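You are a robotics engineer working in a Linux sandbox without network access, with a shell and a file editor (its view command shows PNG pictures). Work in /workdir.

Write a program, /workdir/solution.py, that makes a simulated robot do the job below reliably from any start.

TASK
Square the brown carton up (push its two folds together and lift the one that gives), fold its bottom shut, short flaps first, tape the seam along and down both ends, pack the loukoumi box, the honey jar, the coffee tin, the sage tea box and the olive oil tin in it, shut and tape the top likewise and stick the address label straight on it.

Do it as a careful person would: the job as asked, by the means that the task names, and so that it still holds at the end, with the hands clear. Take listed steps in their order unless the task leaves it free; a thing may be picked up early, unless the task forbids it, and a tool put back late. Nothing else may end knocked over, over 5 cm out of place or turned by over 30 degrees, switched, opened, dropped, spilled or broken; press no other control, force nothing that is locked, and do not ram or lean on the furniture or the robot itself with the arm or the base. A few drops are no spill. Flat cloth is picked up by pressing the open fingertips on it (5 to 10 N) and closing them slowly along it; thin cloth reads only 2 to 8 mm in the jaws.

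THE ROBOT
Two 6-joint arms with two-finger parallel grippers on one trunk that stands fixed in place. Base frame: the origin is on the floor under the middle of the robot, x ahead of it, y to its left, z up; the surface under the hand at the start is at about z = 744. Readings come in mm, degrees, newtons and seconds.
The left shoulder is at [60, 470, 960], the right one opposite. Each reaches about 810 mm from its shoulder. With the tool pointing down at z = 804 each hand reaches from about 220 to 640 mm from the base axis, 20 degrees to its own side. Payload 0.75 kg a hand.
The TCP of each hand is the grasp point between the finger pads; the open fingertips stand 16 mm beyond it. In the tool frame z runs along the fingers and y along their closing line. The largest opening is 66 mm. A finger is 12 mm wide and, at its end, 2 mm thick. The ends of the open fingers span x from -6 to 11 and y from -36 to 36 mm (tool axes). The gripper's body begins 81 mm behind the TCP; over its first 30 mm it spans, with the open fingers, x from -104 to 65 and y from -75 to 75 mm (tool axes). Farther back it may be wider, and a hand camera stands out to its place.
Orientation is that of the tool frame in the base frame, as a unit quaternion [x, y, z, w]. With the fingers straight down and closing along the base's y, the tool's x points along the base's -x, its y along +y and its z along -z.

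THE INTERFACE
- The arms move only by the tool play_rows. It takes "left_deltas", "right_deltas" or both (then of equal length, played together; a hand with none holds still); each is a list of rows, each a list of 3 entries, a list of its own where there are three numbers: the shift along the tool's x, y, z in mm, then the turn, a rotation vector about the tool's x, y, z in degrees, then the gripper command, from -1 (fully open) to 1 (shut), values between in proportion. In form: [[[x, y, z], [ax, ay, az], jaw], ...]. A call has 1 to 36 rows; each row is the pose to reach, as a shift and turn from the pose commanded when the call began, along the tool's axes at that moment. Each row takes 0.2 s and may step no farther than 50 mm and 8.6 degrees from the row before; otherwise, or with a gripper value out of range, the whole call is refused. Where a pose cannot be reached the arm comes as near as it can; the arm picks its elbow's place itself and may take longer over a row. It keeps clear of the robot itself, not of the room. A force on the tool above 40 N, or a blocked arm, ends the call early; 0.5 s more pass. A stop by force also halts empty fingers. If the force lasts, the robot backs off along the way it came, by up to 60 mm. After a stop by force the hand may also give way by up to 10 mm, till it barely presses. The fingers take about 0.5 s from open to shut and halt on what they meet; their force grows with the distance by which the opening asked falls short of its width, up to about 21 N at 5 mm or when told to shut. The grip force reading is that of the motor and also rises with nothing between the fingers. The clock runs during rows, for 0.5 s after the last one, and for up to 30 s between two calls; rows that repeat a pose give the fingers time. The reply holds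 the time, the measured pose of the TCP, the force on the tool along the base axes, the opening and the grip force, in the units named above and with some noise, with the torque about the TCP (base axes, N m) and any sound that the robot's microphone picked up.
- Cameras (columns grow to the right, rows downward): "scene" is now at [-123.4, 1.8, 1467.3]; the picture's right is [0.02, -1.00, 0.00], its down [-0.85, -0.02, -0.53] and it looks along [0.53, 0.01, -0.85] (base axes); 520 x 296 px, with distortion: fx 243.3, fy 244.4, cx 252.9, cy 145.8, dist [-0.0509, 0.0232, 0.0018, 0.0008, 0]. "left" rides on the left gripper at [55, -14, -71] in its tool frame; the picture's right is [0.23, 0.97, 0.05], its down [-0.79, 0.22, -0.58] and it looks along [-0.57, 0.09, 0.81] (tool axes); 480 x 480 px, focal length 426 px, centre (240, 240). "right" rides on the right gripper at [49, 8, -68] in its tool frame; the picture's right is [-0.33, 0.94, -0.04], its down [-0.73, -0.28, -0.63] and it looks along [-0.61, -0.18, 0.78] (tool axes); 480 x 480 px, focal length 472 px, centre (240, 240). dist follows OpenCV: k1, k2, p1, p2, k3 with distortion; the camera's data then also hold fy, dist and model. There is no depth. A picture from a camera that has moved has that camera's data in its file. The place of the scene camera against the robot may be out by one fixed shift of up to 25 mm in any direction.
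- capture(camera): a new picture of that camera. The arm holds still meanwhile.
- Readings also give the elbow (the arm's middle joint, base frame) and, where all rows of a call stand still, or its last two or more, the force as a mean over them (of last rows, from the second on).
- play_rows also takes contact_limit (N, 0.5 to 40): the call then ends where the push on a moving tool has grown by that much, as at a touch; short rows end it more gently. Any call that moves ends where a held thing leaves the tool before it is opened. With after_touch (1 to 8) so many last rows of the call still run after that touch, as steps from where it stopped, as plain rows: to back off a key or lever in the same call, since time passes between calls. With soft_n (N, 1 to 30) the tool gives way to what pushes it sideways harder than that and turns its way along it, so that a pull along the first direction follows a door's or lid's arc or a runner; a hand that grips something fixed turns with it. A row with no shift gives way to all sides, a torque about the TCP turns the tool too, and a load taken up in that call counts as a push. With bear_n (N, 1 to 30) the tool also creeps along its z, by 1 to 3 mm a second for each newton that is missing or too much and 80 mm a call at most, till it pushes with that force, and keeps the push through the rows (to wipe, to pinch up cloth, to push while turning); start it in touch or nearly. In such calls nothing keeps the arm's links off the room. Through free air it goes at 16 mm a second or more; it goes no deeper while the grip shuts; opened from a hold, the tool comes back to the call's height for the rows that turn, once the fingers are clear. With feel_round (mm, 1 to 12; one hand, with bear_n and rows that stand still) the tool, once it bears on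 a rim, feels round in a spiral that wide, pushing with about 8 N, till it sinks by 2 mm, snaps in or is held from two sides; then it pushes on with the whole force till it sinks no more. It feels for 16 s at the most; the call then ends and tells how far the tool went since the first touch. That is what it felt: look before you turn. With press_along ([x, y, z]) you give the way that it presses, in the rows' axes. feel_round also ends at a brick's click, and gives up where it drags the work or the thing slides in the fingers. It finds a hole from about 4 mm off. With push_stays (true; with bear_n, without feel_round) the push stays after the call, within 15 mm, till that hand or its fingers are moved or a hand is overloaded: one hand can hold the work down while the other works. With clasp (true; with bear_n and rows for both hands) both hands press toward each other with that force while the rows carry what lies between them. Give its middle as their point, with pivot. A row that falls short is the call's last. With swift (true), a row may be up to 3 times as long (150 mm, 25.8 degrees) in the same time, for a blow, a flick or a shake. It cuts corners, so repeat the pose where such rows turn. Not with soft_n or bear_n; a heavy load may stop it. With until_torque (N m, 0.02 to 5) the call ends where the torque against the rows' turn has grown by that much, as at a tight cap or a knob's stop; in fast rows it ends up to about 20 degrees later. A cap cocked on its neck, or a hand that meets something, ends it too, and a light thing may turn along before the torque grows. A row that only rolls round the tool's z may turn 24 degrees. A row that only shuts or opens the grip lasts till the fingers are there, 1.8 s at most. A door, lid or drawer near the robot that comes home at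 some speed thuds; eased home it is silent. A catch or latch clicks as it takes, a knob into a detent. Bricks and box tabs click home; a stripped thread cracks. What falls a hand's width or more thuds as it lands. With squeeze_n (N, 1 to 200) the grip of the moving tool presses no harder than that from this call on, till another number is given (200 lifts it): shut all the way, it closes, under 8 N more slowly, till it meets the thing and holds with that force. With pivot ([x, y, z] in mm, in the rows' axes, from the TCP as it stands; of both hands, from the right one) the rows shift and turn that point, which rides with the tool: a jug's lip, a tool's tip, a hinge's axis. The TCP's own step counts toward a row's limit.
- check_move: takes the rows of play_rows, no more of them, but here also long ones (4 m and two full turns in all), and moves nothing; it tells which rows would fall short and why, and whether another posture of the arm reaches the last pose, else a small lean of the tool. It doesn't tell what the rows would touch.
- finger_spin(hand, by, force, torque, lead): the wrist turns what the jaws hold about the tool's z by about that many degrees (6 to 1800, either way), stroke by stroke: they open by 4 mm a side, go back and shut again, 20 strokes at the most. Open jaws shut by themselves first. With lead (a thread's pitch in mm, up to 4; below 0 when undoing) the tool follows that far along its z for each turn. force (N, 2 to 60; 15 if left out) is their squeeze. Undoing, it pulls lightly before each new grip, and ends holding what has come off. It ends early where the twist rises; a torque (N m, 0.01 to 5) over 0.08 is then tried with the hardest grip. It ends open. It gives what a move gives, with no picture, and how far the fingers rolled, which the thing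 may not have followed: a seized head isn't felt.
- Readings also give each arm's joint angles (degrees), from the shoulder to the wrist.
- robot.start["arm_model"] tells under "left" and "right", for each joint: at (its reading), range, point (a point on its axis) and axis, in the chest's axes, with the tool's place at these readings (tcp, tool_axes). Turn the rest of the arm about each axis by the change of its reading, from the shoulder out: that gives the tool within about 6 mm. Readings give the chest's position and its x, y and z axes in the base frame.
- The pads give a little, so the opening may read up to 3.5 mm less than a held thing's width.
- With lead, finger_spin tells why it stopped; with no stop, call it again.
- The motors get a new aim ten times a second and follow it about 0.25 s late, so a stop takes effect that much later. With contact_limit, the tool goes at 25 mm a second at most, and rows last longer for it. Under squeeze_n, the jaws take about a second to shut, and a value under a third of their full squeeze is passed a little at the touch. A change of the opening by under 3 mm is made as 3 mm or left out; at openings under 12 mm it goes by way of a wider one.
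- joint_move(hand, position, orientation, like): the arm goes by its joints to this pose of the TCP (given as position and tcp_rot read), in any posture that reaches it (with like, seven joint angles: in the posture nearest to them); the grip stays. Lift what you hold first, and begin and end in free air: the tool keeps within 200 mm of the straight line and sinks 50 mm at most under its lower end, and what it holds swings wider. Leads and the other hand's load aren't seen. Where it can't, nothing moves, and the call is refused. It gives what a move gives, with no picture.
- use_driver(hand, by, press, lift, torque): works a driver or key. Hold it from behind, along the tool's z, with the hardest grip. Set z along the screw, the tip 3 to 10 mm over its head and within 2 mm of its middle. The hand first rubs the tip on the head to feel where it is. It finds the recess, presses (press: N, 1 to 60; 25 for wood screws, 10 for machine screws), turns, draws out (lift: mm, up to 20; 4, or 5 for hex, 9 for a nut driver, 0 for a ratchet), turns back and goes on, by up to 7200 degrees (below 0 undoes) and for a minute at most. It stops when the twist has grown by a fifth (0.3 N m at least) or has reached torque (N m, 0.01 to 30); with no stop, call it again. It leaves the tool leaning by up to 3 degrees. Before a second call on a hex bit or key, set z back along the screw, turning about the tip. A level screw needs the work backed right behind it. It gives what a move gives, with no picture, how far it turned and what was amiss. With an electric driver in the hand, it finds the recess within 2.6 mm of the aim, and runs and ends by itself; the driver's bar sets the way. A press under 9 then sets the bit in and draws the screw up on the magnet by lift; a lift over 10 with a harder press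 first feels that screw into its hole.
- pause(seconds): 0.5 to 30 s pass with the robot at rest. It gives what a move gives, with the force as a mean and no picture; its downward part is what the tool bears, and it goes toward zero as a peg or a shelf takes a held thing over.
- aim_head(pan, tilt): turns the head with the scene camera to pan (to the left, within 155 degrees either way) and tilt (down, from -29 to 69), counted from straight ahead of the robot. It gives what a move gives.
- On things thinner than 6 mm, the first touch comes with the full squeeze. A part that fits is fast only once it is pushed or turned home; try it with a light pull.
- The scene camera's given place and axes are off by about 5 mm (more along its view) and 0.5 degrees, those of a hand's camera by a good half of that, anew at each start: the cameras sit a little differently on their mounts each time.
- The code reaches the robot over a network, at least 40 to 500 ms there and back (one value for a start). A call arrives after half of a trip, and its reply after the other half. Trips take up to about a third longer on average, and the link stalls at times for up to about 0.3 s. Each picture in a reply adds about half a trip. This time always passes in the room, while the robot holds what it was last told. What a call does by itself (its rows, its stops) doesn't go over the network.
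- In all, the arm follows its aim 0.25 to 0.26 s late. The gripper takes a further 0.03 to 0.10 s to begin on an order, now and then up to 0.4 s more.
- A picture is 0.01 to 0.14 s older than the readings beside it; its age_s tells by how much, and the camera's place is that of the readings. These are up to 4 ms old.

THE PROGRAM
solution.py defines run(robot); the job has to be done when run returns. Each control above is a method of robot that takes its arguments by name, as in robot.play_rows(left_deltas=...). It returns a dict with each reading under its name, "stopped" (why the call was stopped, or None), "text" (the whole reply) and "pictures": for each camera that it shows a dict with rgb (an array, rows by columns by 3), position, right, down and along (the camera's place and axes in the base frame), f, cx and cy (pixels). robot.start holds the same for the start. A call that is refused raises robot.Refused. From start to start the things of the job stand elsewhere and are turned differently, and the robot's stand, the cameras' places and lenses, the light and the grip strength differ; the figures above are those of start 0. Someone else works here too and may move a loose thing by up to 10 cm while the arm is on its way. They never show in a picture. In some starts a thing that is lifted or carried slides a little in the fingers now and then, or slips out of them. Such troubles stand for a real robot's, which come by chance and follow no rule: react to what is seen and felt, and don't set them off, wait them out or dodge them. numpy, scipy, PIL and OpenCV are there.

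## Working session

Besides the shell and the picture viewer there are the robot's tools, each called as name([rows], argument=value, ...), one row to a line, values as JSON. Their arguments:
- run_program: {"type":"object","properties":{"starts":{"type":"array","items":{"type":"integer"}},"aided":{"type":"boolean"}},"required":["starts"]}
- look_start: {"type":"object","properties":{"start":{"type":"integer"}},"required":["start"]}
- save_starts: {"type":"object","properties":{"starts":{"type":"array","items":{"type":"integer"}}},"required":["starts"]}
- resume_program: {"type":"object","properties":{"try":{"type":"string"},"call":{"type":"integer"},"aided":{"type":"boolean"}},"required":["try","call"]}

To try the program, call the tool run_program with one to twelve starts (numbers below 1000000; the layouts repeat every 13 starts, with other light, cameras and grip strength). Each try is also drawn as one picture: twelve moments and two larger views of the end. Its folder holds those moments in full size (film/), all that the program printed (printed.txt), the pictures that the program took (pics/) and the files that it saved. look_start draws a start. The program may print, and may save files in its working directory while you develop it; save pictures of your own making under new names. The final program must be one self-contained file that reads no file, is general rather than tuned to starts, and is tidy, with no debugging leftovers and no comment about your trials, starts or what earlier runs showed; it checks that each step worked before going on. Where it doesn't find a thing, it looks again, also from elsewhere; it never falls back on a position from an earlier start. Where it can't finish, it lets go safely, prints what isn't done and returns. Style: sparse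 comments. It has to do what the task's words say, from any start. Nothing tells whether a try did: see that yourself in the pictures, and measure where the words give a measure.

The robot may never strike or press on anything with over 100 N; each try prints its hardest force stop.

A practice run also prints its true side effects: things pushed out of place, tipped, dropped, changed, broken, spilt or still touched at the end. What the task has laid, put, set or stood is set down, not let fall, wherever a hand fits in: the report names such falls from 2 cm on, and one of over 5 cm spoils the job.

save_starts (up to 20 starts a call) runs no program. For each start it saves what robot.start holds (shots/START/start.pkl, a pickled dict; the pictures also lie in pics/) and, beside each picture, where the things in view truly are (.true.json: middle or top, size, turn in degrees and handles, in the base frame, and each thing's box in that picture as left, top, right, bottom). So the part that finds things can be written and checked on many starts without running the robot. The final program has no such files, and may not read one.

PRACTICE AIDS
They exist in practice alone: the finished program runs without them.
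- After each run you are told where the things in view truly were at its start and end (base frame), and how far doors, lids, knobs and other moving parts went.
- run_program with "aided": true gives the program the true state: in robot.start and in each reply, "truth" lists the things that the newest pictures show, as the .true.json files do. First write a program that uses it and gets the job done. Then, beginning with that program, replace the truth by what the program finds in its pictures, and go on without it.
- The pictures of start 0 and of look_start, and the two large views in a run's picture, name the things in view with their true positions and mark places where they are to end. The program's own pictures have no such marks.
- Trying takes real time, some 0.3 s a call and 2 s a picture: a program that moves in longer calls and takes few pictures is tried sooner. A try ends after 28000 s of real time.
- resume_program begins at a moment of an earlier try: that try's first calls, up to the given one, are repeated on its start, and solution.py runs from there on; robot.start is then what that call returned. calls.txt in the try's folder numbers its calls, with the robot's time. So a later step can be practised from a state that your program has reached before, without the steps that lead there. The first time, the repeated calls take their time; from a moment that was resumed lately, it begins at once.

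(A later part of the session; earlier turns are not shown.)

```bash
cd /workdir; cat src/pack.py; cat src/sight.py; tail -50 runs/138_start220/calls.txt | cut -c1-150; ls runs/138_start220/pics | tail -30
```

```text
# ---------------------------------------------------------------- packing

# Each thing's place in the carton (along, across), and the heading, tilt and sideways lean with which the hand fits in.
LAYOUT = {"loukoumi box": (75, 17, 78, 26, 18),
          "honey jar": (-72, -39, 230, 33, 0),
          "coffee tin": (8, -40, 232, 32, 0),
          "sage tea box": (12, 36, 90, 27, 0),
          "olive oil tin": (-57, 37, 123, 27, 0)}


def grip(thing, tilt, toward, lean=0):
    """The way down to a grip near the thing's top; with a lean, the thing is turned into its place on one edge."""
    flat = turn_z(toward)
    M = rot(flat[:, 0], -lean)
    middle = thing.p + (np.abs(M @ flat)[2] - Z) @ thing.size / 2 * Z
    way = Way(middle + (thing.size[2] / 2 - 5 - 0.0022 * tilt ** 2) * M[:, 2], M @ leaning(tilt, toward))
    beside = Way(way.p + flat @ vec(-0.7 * lean, lean, 0), turn_z(-1.1 * lean) @ way.R)
    return [back(beside, 0, 75), back(beside, 0, 35 - 1.6 * lean), way]


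def carrying(thing, there, tilt, start, turn, height, lean=0):
    """The path that takes a thing there, with its foot at this height between."""
    take, put = grip(thing, tilt, start), grip(there, tilt, start + turn, lean)
    a, b = take[-1].p, put[0].p
    level = a[2] + height - thing.p[2] + thing.size[2] / 2
    over = [Way(vec(*(a + t * (b - a))[:2], level), grip(there, tilt, start + t * turn, t * t * lean)[0].R)
            for t in np.linspace(0, 1, 7)]
    return take + over + put


def righting(thing, there, start, turn, tilt, roll):
    """The path that takes a toppled thing whose top is toward the heading start, and stands it there."""
    def way(t, up):
        M = turn_z(start + t * turn) @ turn_y(-90 * t)
        return Way(thing.p + t * (there.p - thing.p) + up * Z + M @ vec(12, 0, max(0, 25 - thing.size[2] / 2)),
                   M @ leaning(tilt, 180, roll))

    over = [way(t, 105) for t in np.linspace(0, 1, 7)]
    return [way(0, up) for up in (90, 58, 0)] + over + [way(1, up) for up in (75, 35, 1)]


class Packing(Handling):
    def carry(self, arm, thing, plan, width, gape, release):
        (ways, q), boxes = plan, self.carton.boxes() + [thing.box()]
        self.park(self.other(arm), boxes)
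        self.travel(arm, q[0], boxes, jaw_for(gape))
        self.check_carton()
        self.move(arm, ways[1], step=10, free=True)
        off = self.confirm(arm, thing)
        self.moved.add(thing.name)
        ways = [Way(w.p + off, w.R) for w in ways[:3]] + ways[3:]
        self.move(arm, back(ways[2], 0, 25), ways[2], step=9)
        self.grasp(arm, thing.name, width, 8, 10 if "box" in thing.name else 15)
        try:
            self.move(arm, *ways[3:-3], step=20, free=True)
            self.move(arm, ways[-3], step=12, free=True)
            self.move(arm, *ways[-2:], step=9)
            expect(arm.width > width - 9, f"the {thing.name} has slipped out")
            expect(arm.p[2] < arm.aim.p[2] + 14, f"the {thing.name} does not go down")
        except Trouble:
            if arm.width > width - 9:
                k = min(range(3, len(ways) - 3), key=lambda k: norm(ways[k].p - arm.p))
                self.move(arm, *ways[k - (k == 3):1:-1], step=12)
            raise
        self.jaws(arm, jaw_for(release), squeeze_n=200)
        self.move(arm, back(ways[-1], 0, 35), ways[-3], ways[-4], step=14)

    def berth(self, thing):
        """The thing at its place in the carton, and the hand's tilt, heading and lean there."""
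        c, (s, n, toward, tilt, lean) = self.carton, LAYOUT[thing.name]
        changes = grid((-4, 0, 4), (-8, -4, 0, 4, 8), (-8, -4, 0, 4, 8))
        floor = vec(*c.middle[:2], self.table + 6 + thing.size[2] / 2)
        kinds = [(thing.at(floor + c.R @ vec(s, 0, n + a), 0), tilt + d, c.yaw + toward + b, lean)
                 for a, b, d in changes]
        options = [[back(grip(*kind)[0], 0, up) for up in range(85, -76, -32)] for kind in kinds]
        ways, _ = self.choose(self.right, options, c.boxes(), min(66, thing.size[1] + 20),
                              np.abs(changes) @ [0.4, 0.1, 0.1] * (1 + lean / 3), room=8, least=-8, mate=False)
        return kinds[options.index(ways)]

    def plan_packing(self, thing, there, tilt, toward, lean):
        options = [carrying(thing, there, tilt, start, (toward - start) % 360 - around, self.table + 205, lean)
                   for start in thing.yaw + np.arange(0, 360, 20 if thing.round else 180) for around in (0, 360)]
        return self.choose(self.right, options, [self.carton.boxes()] * 9 + [[]] * 4, 66, mate=False, room=8, least=3)

    def handovers(self, thing, berth):
        """Free places within both hands' reach from which the right hand can pack this thing."""
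        spots, places = [], []
        for x, y in product(range(240, 560, 25), range(-150, 180, 25)):
            p = vec(x, y, thing.p[2] - 1)
            room = min(self.room_at(p), distance(p, self.carton.boxes()) - 45) - thing.size[0] / 2
            if room > 8:
                spots.append((max(norm(p - shoulder(hand)) for hand in SIDE) - 2 * min(room, 45), *p))
        for (cost, *p), yaw in product(sorted(spots)[:40], range(0, 180, 180 if thing.round else 20)):
            with suppress(Trouble):
                self.plan_packing(thing.at(p, yaw), *berth)
                places.append((thing.at(p, yaw), 0.03 * cost - self.rating[0]))
            if len(places) > (8 if thing.round else 30):
                break
        return places

    def draw_out(self, thing):
        """Takes a hemmed-in thing by one end and draws it along the table into the open."""
        arm, boxes, box = self.left, self.carton.boxes(), thing.box()
        rim, u = np.vstack([box.rim(), box.rim() + 50 * Z]), box.R[:, 0]

        def room(shift):
            gaps = [distance(rim + t * shift, self.obstacles() + boxes).min() for t in np.linspace(0, 1, 6)]
            return min(gaps[-1], self.table_at(box.p + shift) - 30) * (min(gaps) >= min(gaps[0] - 1, 8))

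        shift = max((far * turn_z(a)[:, 0] for a in range(0, 360, 15) for far in (20, 35, 50)), key=room)
        kinds, options = grid((0, 15, 30, 45), (0, 180), (-.7, -.4, .4, .7), (0, -12, 12), (0, -.55, .55)), []
        for tilt, turn, end, lean, aside in kinds:
            way = grip(thing, tilt, thing.yaw + turn)[2]
            off = box.R @ vec(end * box.half[0], aside * (33 - box.half[1]), 0)
            options.append([Way(way.p + off + t * shift + up * Z, rot(u, lean) @ way.R)
                            for t, up in ((0, 75), (0, 50), (0, 25), (0, 0), (1, 2), (1, 75))])
        ways, q = self.choose(arm, options, boxes, 66, np.abs(kinds) @ [0.02, 0, 3, 0.2, 3],
                              room=8, least=-1.5, mate=False)
        self.park(self.right, boxes)
        self.travel(arm, q[0], boxes + [box], OPEN)
        self.check_thing(thing.name)
        self.move(arm, ways[2], step=10, free=True)
        self.move(arm, ways[3], step=8)
        self.grasp(arm, thing.name, thing.size[1], 8, 6)
        self.move(arm, ways[4], step=6)
        self.jaws(arm, OPEN, squeeze_n=200)
        self.move(arm, ways[5])
        self.things[thing.name] = thing.at(thing.p + shift, thing.yaw)
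        self.confirm(arm, self.things[thing.name], 99)
        self.park(arm, boxes + [self.things[thing.name].box()])

    def bring_near(self, thing, berth):
        boxes, places, plans = self.carton.boxes(), self.handovers(thing, berth), []
        expect(places, f"there is no place from which to pack the {thing.name}")
        sides = [0] if thing.round or thing.size[0] > 60 else [0, 90]
        for arm, tilt, side, play in product(self.arms, (12, 28, 42, 56, 70), sides, (26, 11)):
            width = thing.size[0 if side else 1]
            gape = min(width + play, 66)
            skews = [0] if thing.round or gape < width + 20 else [0, -20, 20]
            starts = list(product(thing.yaw + side + np.arange(0, 360, 15 if thing.round else 180), skews))
            ends = [(there, there.yaw + side + k, cost) for there, cost in places
                    for k in range(0, 360, 30 if thing.round else 180)]
            with suppress(Trouble):
                takes = [grip(thing, tilt, start + skew) for start, skew in starts]
                costs = np.array([0.4 * abs(skew) for _, skew in starts])
                start = sum(starts[takes.index(self.choose(arm, takes, boxes, gape, costs, 10, 1, False)[0])])
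                merit = self.rating[0] - 0.1 * tilt + 0.3 * (gape - width)
                if all(merit > plan[0] for plan in plans):
                    paths = [carrying(thing, there, tilt, start, wrap(end - start), self.table + 100)
                             for there, end, _ in ends]
                    plan = self.choose(arm, paths, boxes, gape, np.array([e[2] for e in ends]), 10, 1, False)
                    plans.append((merit + self.rating[0], arm, plan, ends[paths.index(plan[0])][0], width, gape))
        if not plans:
            expect(not thing.round, f"there is no way to fetch the {thing.name}")
            return self.draw_out(thing)
        _, arm, plan, there, width, gape = max(plans, key=lambda p: p[0])
        self.carry(arm, thing, plan, width, gape, gape)
        self.moved.discard(self.note(there.at(there.p + Z, there.yaw)).name)
        self.park(self.left, boxes)

    def stand_again(self, thing, berth):
        boxes, side, plans = self.carton.boxes(), 90 * (thing.size[1] > thing.size[2]), []
        ends = [(there, there.yaw + side + k, cost) for there, cost in self.handovers(thing.upright(), berth)
                for k in range(0, 360, 30 if there.round else 180)]
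        for arm, flip, tilt, roll in product(self.arms, (0, 180), (24, 34, 44, 54), (0, 180)):
            start = thing.yaw + flip
            paths = [righting(thing, there, start, wrap(end - start), tilt, roll) for there, end, _ in ends]
            with suppress(Trouble):
                plan = self.choose(arm, paths, boxes, 66, np.array([e[2] for e in ends]), 10, -3, False)
                merit = self.rating[0] - flip * (thing.name in CYLINDERS)
                plans.append((merit, arm, plan, ends[paths.index(plan[0])][0]))
        if not plans:
            return self.draw_out(thing)
        _, arm, plan, there = max(plans, key=lambda p: p[0])
        self.carry(arm, thing, plan, thing.size[1], 66, 66)
        self.note(there.at(there.p + Z, there.yaw))

    def pack(self, name):
        """What the right hand can reach only at a stretch is brought nearer first."""
        for handled in range(5):
            thing = self.see_thing(name)
            del self.room[name]
            berth, plan = self.berth(thing.upright()), None
            if thing.toppled:
                self.stand_again(thing, berth)
                continue
            with suppress(Trouble):
                plan = self.plan_packing(thing, *berth)
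            strained = self.rating[0] < -7 or any("force" in mishap for mishap in self.mishaps)
            if plan and (handled or self.lenience or not strained):
                return self.carry(self.right, thing, plan, thing.size[1], 66, thing.size[1] + 12)
            self.bring_near(thing, berth)
        raise Trouble(f"there is no way to pack the {name}")


# ---------------------------------------------------------------- looking

# Postures from which the hands see the table with their joints spread widely.
SURVEY = {"left": [(-11, -29, 129, 15, 68, -82), (2, 7, 119, 52, 76, -38), (-6, 1, 123, -103, -26, -7),
                   (37, 40, 75, -88, -20, -14), (57, -41, 154, -65, 44, -9), (44, 5, 96, -39, 48, -19),
                   (53, 0, 93, -41, 81, -78), (49, 7, 119, 8, -20, -158), (69, 53, 45, -49, 97, -160),
                   (74, 40, 69, -91, 80, -22), (64, 32, 73, -10, 58, 75), (15, 1, 93, 44, 82, 77)],
          "right": [(-41, 10, 128, 45, 94, -19), (3, -6, 115, -26, 56, -117), (30, 34, 55, 7, 65, -114),
                    (69, 51, 48, -64, 101, -157), (52, -8, 97, -40, 86, -74), (48, 7, 134, -62, 80, 30),
                    (37, 6, 89, 9, 50, 66), (29, -4, 142, -82, -48, 158), (-15, 1, 130, 78, 48, 135),
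                    (8, -10, 102, 46, 82, 78), (-31, -1, 118, 61, 67, 33), (-18, 12, 103, 74, 87, 3)]}


def clear_of_arms(view, arms):
    """The pixels that the robot and what it holds do not cover."""
    mask = np.zeros(view.free.shape, np.uint8)
    for arm in arms:
        centres, radii, _ = arm_balls(arm, arm.true_q, arm.width)
        depth = (centres - view.p) @ view.R[:, 2]
        sizes = (radii + (5 if view.hand == arm.name else 13)) * view.focal[0] / np.maximum(depth, 1)
        for u, size in zip(view.project(centres)[depth > radii + 8], sizes[depth > radii + 8]):
            cv2.circle(mask, tuple(u.round().astype(int).tolist()), int(size) + 1, 1, -1)
    if not view.hand:
        cv2.fillPoly(mask, [view.project([(x, y * side, 830) for x, side in ((155, 1), (-20, -1))
                                          for y in range(-700, 701, 100)]).round().astype(np.int32)], 1)
    return mask == 0


def lid_ahead(thing, views):
    """Of a toppled jar or tin, the lid is the less red end."""
    if not thing.toppled or thing.name not in CYLINDERS:
        return thing
    ends = thing.p + (grid((0.43, -0.35), (-0.15, 0, 0.15), [0.48]) * thing.size) @ turn_z(thing.yaw).T
    red = sum(pick(v.free, v.project(ends)).min() * pick(v.tones[..., 0], v.project(ends)) for v in views)
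    return thing.at(thing.p, thing.yaw + 180 * (red[:3].sum() > red[3:].sum()))


class Sight(Planner):
    def __init__(self, robot):
        super().__init__(robot)
        self.cameras = self.carton = self.gun = self.gun_home = self.label = None
        self.tints, self.things, self.moved, self.clutter = {}, {}, set(), np.zeros((0, 2))
        self.sights, self.guesses = [], []

    def look(self, arm=None):
        view = super().look(arm)
        if self.cameras:
            self.cameras.place([view])
            balance(view, *self.tints[view.hand])
        view.free = clear_of_arms(view, self.arms)
        return view

    def tour(self):
        self.table = 744.0
        self.room = {"low": [Box((500, 0, 770), np.eye(3), (900, 2400, 160))],
                     "far": [Box((850, 0, 880), np.eye(3), (420, 2400, 270))]}
        for arm in self.arms:
            self.park(arm, jaw=OPEN)
        self.call("aim_head", pan=-9, tilt=50)
        views = []
        for arm in self.arms:
            for q in SURVEY[arm.name]:
                self.travel(arm, vec(*q))
                views.append(self.look(arm))
            self.park(arm)
        return views + [self.look()]

    def survey(self):
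        views = self.tour()
        found = adjust(views[:-1], feature_tracks(views[:-1]))
        expect(found, "the hand cameras show too little to calibrate the arms")
        self.cameras = Cameras(*found)
        self.cameras.place(views)
        self.take_stock(views)
        for arm in self.arms:
            arm.trim = self.cameras.x[self.cameras.columns(arm.name)]
< truncated lines 275-278 >
...le's colour and all things, and trues the cameras on them."""
        middle = grid(range(330, 720, 8), range(-620, 380, 8), [self.table])
        self.tints = {hand: table_tint([v for v in views if v.hand == hand], middle) for hand in (*SIDE, None)}
        for v in views:
            balance(v, *self.tints[v.hand])
        flat = find(carton_model(Carton((400, -150, self.table + BOARD), turn_z(-90), 2.7), 0.1, height=10), views[::2],
                    range(-160, 200, 20), range(-140, 160, 20), range(-40, 41, 8), reaches=(35, 25, 18, 12, 8, 5))
        fit([flat], views, (30, 20, 12, 8), self.cameras)
        expect(flat.match > 0.3, "the carton is not to be seen")
        self.table = flat.carton(flat.x).p[2] - BOARD
        models, missing = [], THINGS
        for _ in range(2):
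            rest = without(views, flat.shape(flat.x))
            found = {name: self.search(name, rest) for name in missing}
            models += [m for m in found.values() if m.match > 0.35]
            missing = [name for name, m in found.items() if m not in models]
            if found:
                fit([flat, *models], views, (8, 5, 4, 3), self.cameras)
        self.carton = flat.carton(flat.x)
        self.table = self.carton.p[2] - BOARD
        leaflet = find(leaflet_model(self.table), rest, range(560, 1060, 20), range(-500, 200, 20), range(-24, 25, 12),
                       reaches=(80, 60, 45, 30, 18, 12, 8))
        R = turn_z(leaflet.x[2]) @ turn_y(29)
        self.room = {"leaflet": [Box(vec(*leaflet.x[:2], self.table) + R @ vec(60, 0, 151), R, (140, 450, 320))]}
        for m in models:
            self.note(m.thing(m.x))
        self.map_table(views)
        return flat, leaflet, models  # DEV

    def search(self, name, views, fallen=False):
        """Looks for a thing wherever such a thing may be; with fallen, also for it lying on another side."""
        def model(size, toppled=0):
            thing = Thing(name, (0, 0, self.table + (75.5 if name == LABEL else size[2] / 2)), 0, size, toppled)
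            return thing_model(thing, 0.001 if name in self.things else 0.06)

        if name == LABEL:
            return find(model((76, 114, 0.2)), views, range(350, 800, 10), range(-120, 400, 10), range(-135, -44, 15))
        if name == GUN:
            area = views, range(230, 780, 16), range(-780, -330, 16), range(-84, 265 if fallen else 109, 12)
            found = [find(model((307, 58, 98) if roll % 180 else (307, 125, 58), roll), *area, range(-60, 61, 20))
                     for roll in GUN_RESTS if fallen or not roll]
            return max(found, key=lambda m: m.match * m.hits)
        a, b, h = size = self.things[name].upright().size if name in self.things else GOODS[name][0]
        area = views, range(200, 800, 8), range(-260, 520, 8)
        found = [find(model(size), *area, spins=range(0, 180, 180 if a == b else 30))]
        if fallen and found[0].match < 0.75:
            found += [find(model(side, h > a), *area, spins=range(0, 180, 30))
                      for side in ({(h, a, b), (h, b, a)} if h > a else [(a, h, b)])]
        return max(found, key=lambda m: m.match + 0.08 * (m is found[0]))

    def note(self, thing):
        R = turn_z(thing.yaw)
        self.things[thing.name], self.room[thing.name] = thing, [thing.box()]
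        if thing.name == GUN and not thing.toppled:
            self.room[GUN] = [Box(thing.p + R @ vec(*at, 0), R, size) for at, size in GUN_BLOCKS]
        if thing.name == LABEL:
            self.room["feeder"] = [Box(thing.p + R @ vec(0, 25.5, -38.5), R, (120, 118, 74))]
        return thing

    def map_table(self, views):
        """Notes the places at which there is no table, or something unknown on it."""
        xs, ys = range(100, 1000, 10), range(-1000, 800, 10)
        places = grid(xs, ys, [self.table])
        seen = np.array([pick(v.free, v.project(places)) * (1 if v.hand else 2) for v in views])
        blue = np.array([pick(painted(v, ("table",)), v.project(places)) for v in views])
        bare = ((seen * blue).sum(0) > 0.4 * seen.sum(0) + 0.1).reshape(len(xs), -1).astype(np.uint8)
        _, parts, stats, _ = cv2.connectedComponentsWithStats(cv2.morphologyEx(bare, cv2.MORPH_OPEN, np.ones((4, 4))))
        large = 1 + np.flatnonzero(stats[1:, 4] > 0.25 * stats[1:, 4].max())
        top = cv2.fillConvexPoly(0 * bare, cv2.convexHull(cv2.findNonZero(np.isin(parts, large).astype(np.uint8))), 1)
        known = (distance(places, self.obstacles() + self.carton.boxes()) < 60).reshape(bare.shape)
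        strange = cv2.morphologyEx(((bare == 0) & ~known).astype(np.uint8), cv2.MORPH_OPEN, np.ones((3, 3)))
        self.clutter = places[((top == 0) | (strange > 0)).ravel(), :2]

    def table_at(self, p):
        return np.linalg.norm(self.clutter - p[:2], axis=1).min() - 5

    def room_at(self, p):
        return min(self.table_at(p), distance(p, self.obstacles()))

    def glance(self, target, radius):
        """Pictures from the head and from each hand that faces the target."""
        views = [self.look()]
        for arm in self.arms:
            to = (target - arm.p) @ arm.R - arm.mount[0]
            if unit(to) @ arm.mount[1][:, 2] > cosd(24 + np.degrees(np.arctan2(radius, norm(to)))):
                views.append(self.look(arm))
        return views

    def others(self, name=None):
        """The shapes of what stands on the table, but for one thing."""
        models = [thing_model(thing) for key, thing in self.things.items() if key != name and key in self.room]
        return [part for m in models for part in m.shape(m.x)]

    def see_carton(self, opening=1.5):
        c = self.carton
        flaps = [0.1 if angle > 89.5 or c.opening < 10 else 0.6 + abs(angle) / 12 for angle in c.head]
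        model, views = carton_model(c, opening, flaps), without(self.glance(c.middle, 110), self.others())
        best = copy(model)
        fit([best], views, (26, 20, 14, 10, 7, 5, 3))
        if best.match < 0.6:
            span = range(-140, 141, 14)
            best = max(best, find(model, views, span, span, range(-30, 31, 10)), key=lambda m: m.match)
        expect(best.match > 0.45, "the carton is not as expected")
        self.carton, self.sights, self.guesses = best.carton(best.x), views, []
        return self.carton

    def carton_states(self):
        """The states that the carton may be in once it is let go."""
        states = [c for c in (self.carton, *self.guesses) if c]
        for c in states[:1]:
            if not c.lying:
                states += [c.folded(*flaps) for flaps in ((0, 50, 0), (0, 86, 52), (52, 86, 52))]
            elif c.stand > 100:
                states += [c.but(opening=2.7), c.but(opening=33), c.but({(LEFT, HEAD): 36}, 81)]
        return states

    def find_carton(self):
        """After a mishap: which of the states that the carton may be in it is in, and where."""
        found = []
        at = vec(*self.carton.middle[:2], self.table + 60)
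        boxes = [Box((450, -170, self.table), np.eye(3), (440, 500, 540))]
        hands = [self.look(self.face(arm, at + vec(-70, 250 * arm.side, 330), at, boxes)) for arm in self.arms]
        for arm in self.arms:
            self.park(arm, boxes)
        views, span = without([self.look(), *hands], self.others()), range(-140, 141, 14)
        for c in self.carton_states():
            flaps = [0.1 if c.opening < 10 or min(c.head) > 89.5 else 8] * 4
            model = find(carton_model(c, 0.1 + 4 * (c.opening > 10), flaps), views, span, span, range(-40, 41, 10))
            found.append((model.match, model.carton(model.x)))
        match, carton = max(found, key=lambda f: f[0])
        expect(match > 0.45, "the carton is not as expected")
        self.carton, self.guesses = carton, []

    def check_carton(self):
        """Makes sure that nobody has moved the carton, and keeps track of the other things."""
        c, view = self.carton, self.look()
        model = carton_model(c, 0.5, [0.1 + abs(angle) / 20 for angle in c.head])
        fit([model], without([view], self.others()), (20, 14, 10, 7, 5))
        self.debug("still", 100 * model.match, model.tries, model.x[:3])  # DEV
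        expect(model.match > 0.3 and norm(model.x[:3] * [1, 1, 2]) < 10 or model.tries < 40, "the carton has moved")
        views = without([view], carton_parts(c))
        for name in self.things.keys() & self.room.keys():
            old = thing_model(self.things[name])
            fit([old], views, (6, 5))
            if old.match < 0.3 and old.tries > 14:
                new = self.search(name, without(views, self.others(name)))
                if new.match > 0.5 and new.hits > old.hits + 16 and 12 < norm(new.x[:2] - old.mean[:2]) < 130:
                    self.debug("lost", name, 100 * new.match, new.x[:3], self.things[name].p)  # DEV
                    self.moved.add(self.note(new.thing(new.x)).name)

    def contrast(self, patch, around, weights):
        """How much a patch of the carton (in its axes) stood out in the latest pictures."""
        c, found = self.carton, [0]
        for v in self.sights:
            pixels = [v.project(c.middle + points @ c.R.T) for points in (patch, around)]
            normal = c.R @ (np.sign(patch[0]) * (np.ptp(patch, axis=0) == 0))
            seen = [pick(v.tones @ weights, u)[pick(v.free, u) > 0.99] for u in pixels]
            facing = unit(v.p - c.middle - c.R @ patch[0]) @ normal > 0.25
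            if facing and all(len(s) > 0.4 * len(u) for s, u in zip(seen, pixels)):
                found.append(np.median(seen[0]) - np.median(seen[1]))
        return max(found)

    def see_thing(self, name):
        """Where the thing is now; if it has been moved, the hands have a closer look."""
        if name in self.things.keys() - self.moved and self.in_place(name, [self.look()]):
            return self.note(self.things[name])
        self.moved.discard(name)
        return self.seek(name)

    def in_place(self, name, views, slack=8, least=14):
        """False only where the pictures show that it is not."""
        model = thing_model(self.things[name])
        model.spread[:3] = 8
        fit([model], without(views, carton_parts(self.carton)), (12, 8, 5))
        return model.match > 0.35 and norm((model.x - model.mean)[:2]) < slack or model.tries < least

    def check_thing(self, name):
        if not self.in_place(name, self.glance(self.things[name].p, 30), 10, 24):
            self.moved.add(self.note(self.things[name]).name)
            raise Trouble(f"the {name} has moved")

    def seek(self, name):
        boxes, views = self.carton.boxes() + [Box((500, 0, self.table), np.eye(3), (900, 2000, 160))], []
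        self.room.pop(name, None)
        for arm in self.arms:
            self.park(arm, self.carton.boxes(), OPEN)
        views.append(self.look())
        for sight in ([], [(400, 250), (600, 200)], [(400, -100), (600, -100), (450, -550)]):
            for x, y in sight:
                at = vec(x, y, self.table)
                views.append(self.look(self.face(self.left if y > 0 else self.right, at + vec(-90, 0, 380), at, boxes)))
            model = self.search(name, without(views, carton_parts(self.carton) + self.others(name)), True)
            if model.match > 0.25:
                at = model.thing(model.x).p
                arm = self.left if at[1] > 0 else self.right
                for side in (-40, 40):
                    eye = at + 130 * turn_z(heading(shoulder(arm.name) - at) + side)[:, 0] + 240 * Z
                    views.append(self.look(self.face(arm, eye, at, boxes)))
                self.park(arm, boxes)
                model = self.search(name, without(views, carton_parts(self.carton)), True)
                if model.match > 0.4:
                    return self.note(lid_ahead(model.thing(model.x), views))
        raise Trouble(f"the {name} is not to be seen")

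    def confirm(self, arm, thing, slack=12):
        """By how much the thing lies off its noted place, as the hand above it sees it."""
        model = thing_model(thing)
        model.spread[:3] = 6
        views = [self.look(arm), self.look()] if thing.name == GUN else [self.look(arm)]
        fit([model], without(views, carton_parts(self.carton)), (14, 10, 6, 4, 3))
        seen = self.things[thing.name] = model.thing(model.x)
        if model.match < 0.15 and model.tries > 15 or max(norm(seen.p - thing.p), abs(seen.yaw - thing.yaw)) > slack:
            self.moved.add(self.note(seen).name)
            raise Trouble(f"the {thing.name} has moved")
        return seen.p - thing.p

    def see_gun(self):
        """How the gun hangs in the jaws, but for its droop, which goes when the roller bears."""
        arm = self.right

        def shape(x):
            p, R = hanging(*x)
            p, R = arm.p + arm.R @ p, arm.R @ R
            return gun_parts(p, R) + [p + GUN_PLATE @ R.T]

        model, arm.held = Model(shape, USUAL_HANG, [3, 5, 5, 1], "orange", "red"), []
        model.covered, views = True, [self.look(), self.look(arm)]
        views[1].free = clear_of_arms(views[1], [arm])
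        fit([model], views, (26, 20, 14, 10, 7, 5, 3, 2))
        self.hang_gun(*hanging(*model.x[:3]))
        expect(model.match > 0.15 and 15 < arm.width < 30, "the tape gun is not in the hand as expected")

    def hang_gun(self, p, R):
        self.gun, self.right.held = (p, R), [(*(p + R @ ball[:3]), ball[3]) for ball in GUN_BALLS]
443 1065.4 s play_rows
444 1065.5 s capture
445 1066.9 s play_rows
446 1068.2 s play_rows
447 1069.6 s play_rows
448 1074.8 s play_rows
449 1080.1 s play_rows
450 1080.2 s capture
451 1083.8 s play_rows
452 1083.9 s capture
453 1089.2 s play_rows
454 1092.7 s play_rows
455 1092.8 s capture
456 1095.5 s capture
457 1095.8 s capture
458 1099.6 s play_rows
459 1099.7 s capture
460 1101.8 s play_rows
461 1102.0 s capture
462 1106.1 s play_rows
463 1111.5 s play_rows
464 1111.6 s capture
465 1113.3 s play_rows
466 1113.4 s capture
467 1114.8 s play_rows
468 1116.0 s play_rows
469 1117.5 s play_rows
470 1122.9 s play_rows
471 1127.4 s play_rows
472 1127.5 s capture
473 1133.7 s play_rows
474 1133.8 s capture
475 1138.4 s play_rows
476 1144.5 s play_rows
477 1144.6 s capture
478 1147.2 s capture
479 1147.4 s capture
480 1152.5 s play_rows
481 1152.6 s capture
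482 1155.0 s play_rows
483 1155.1 s capture
484 1159.4 s play_rows
485 1165.4 s play_rows
486 1165.5 s capture
487 1167.1 s play_rows
488 1167.3 s capture
489 1168.7 s play_rows
490 1169.9 s play_rows
491 1171.5 s play_rows
492 1177.8 s play_rows
490_scene.json
490_scene.png
491_scene.json
491_scene.png
493_left.json
493_left.png
495_left.json
495_left.png
498_scene.json
498_scene.png
500_right.json
500_right.png
506_left.json
506_left.png
508_right.json
508_right.png
511_scene.json
511_scene.png
512_scene.json
512_scene.png
513_scene.json
513_scene.png
515_left.json
515_left.png
517_left.json
517_left.png
520_scene.json
520_scene.png
522_right.json
522_right.png
```

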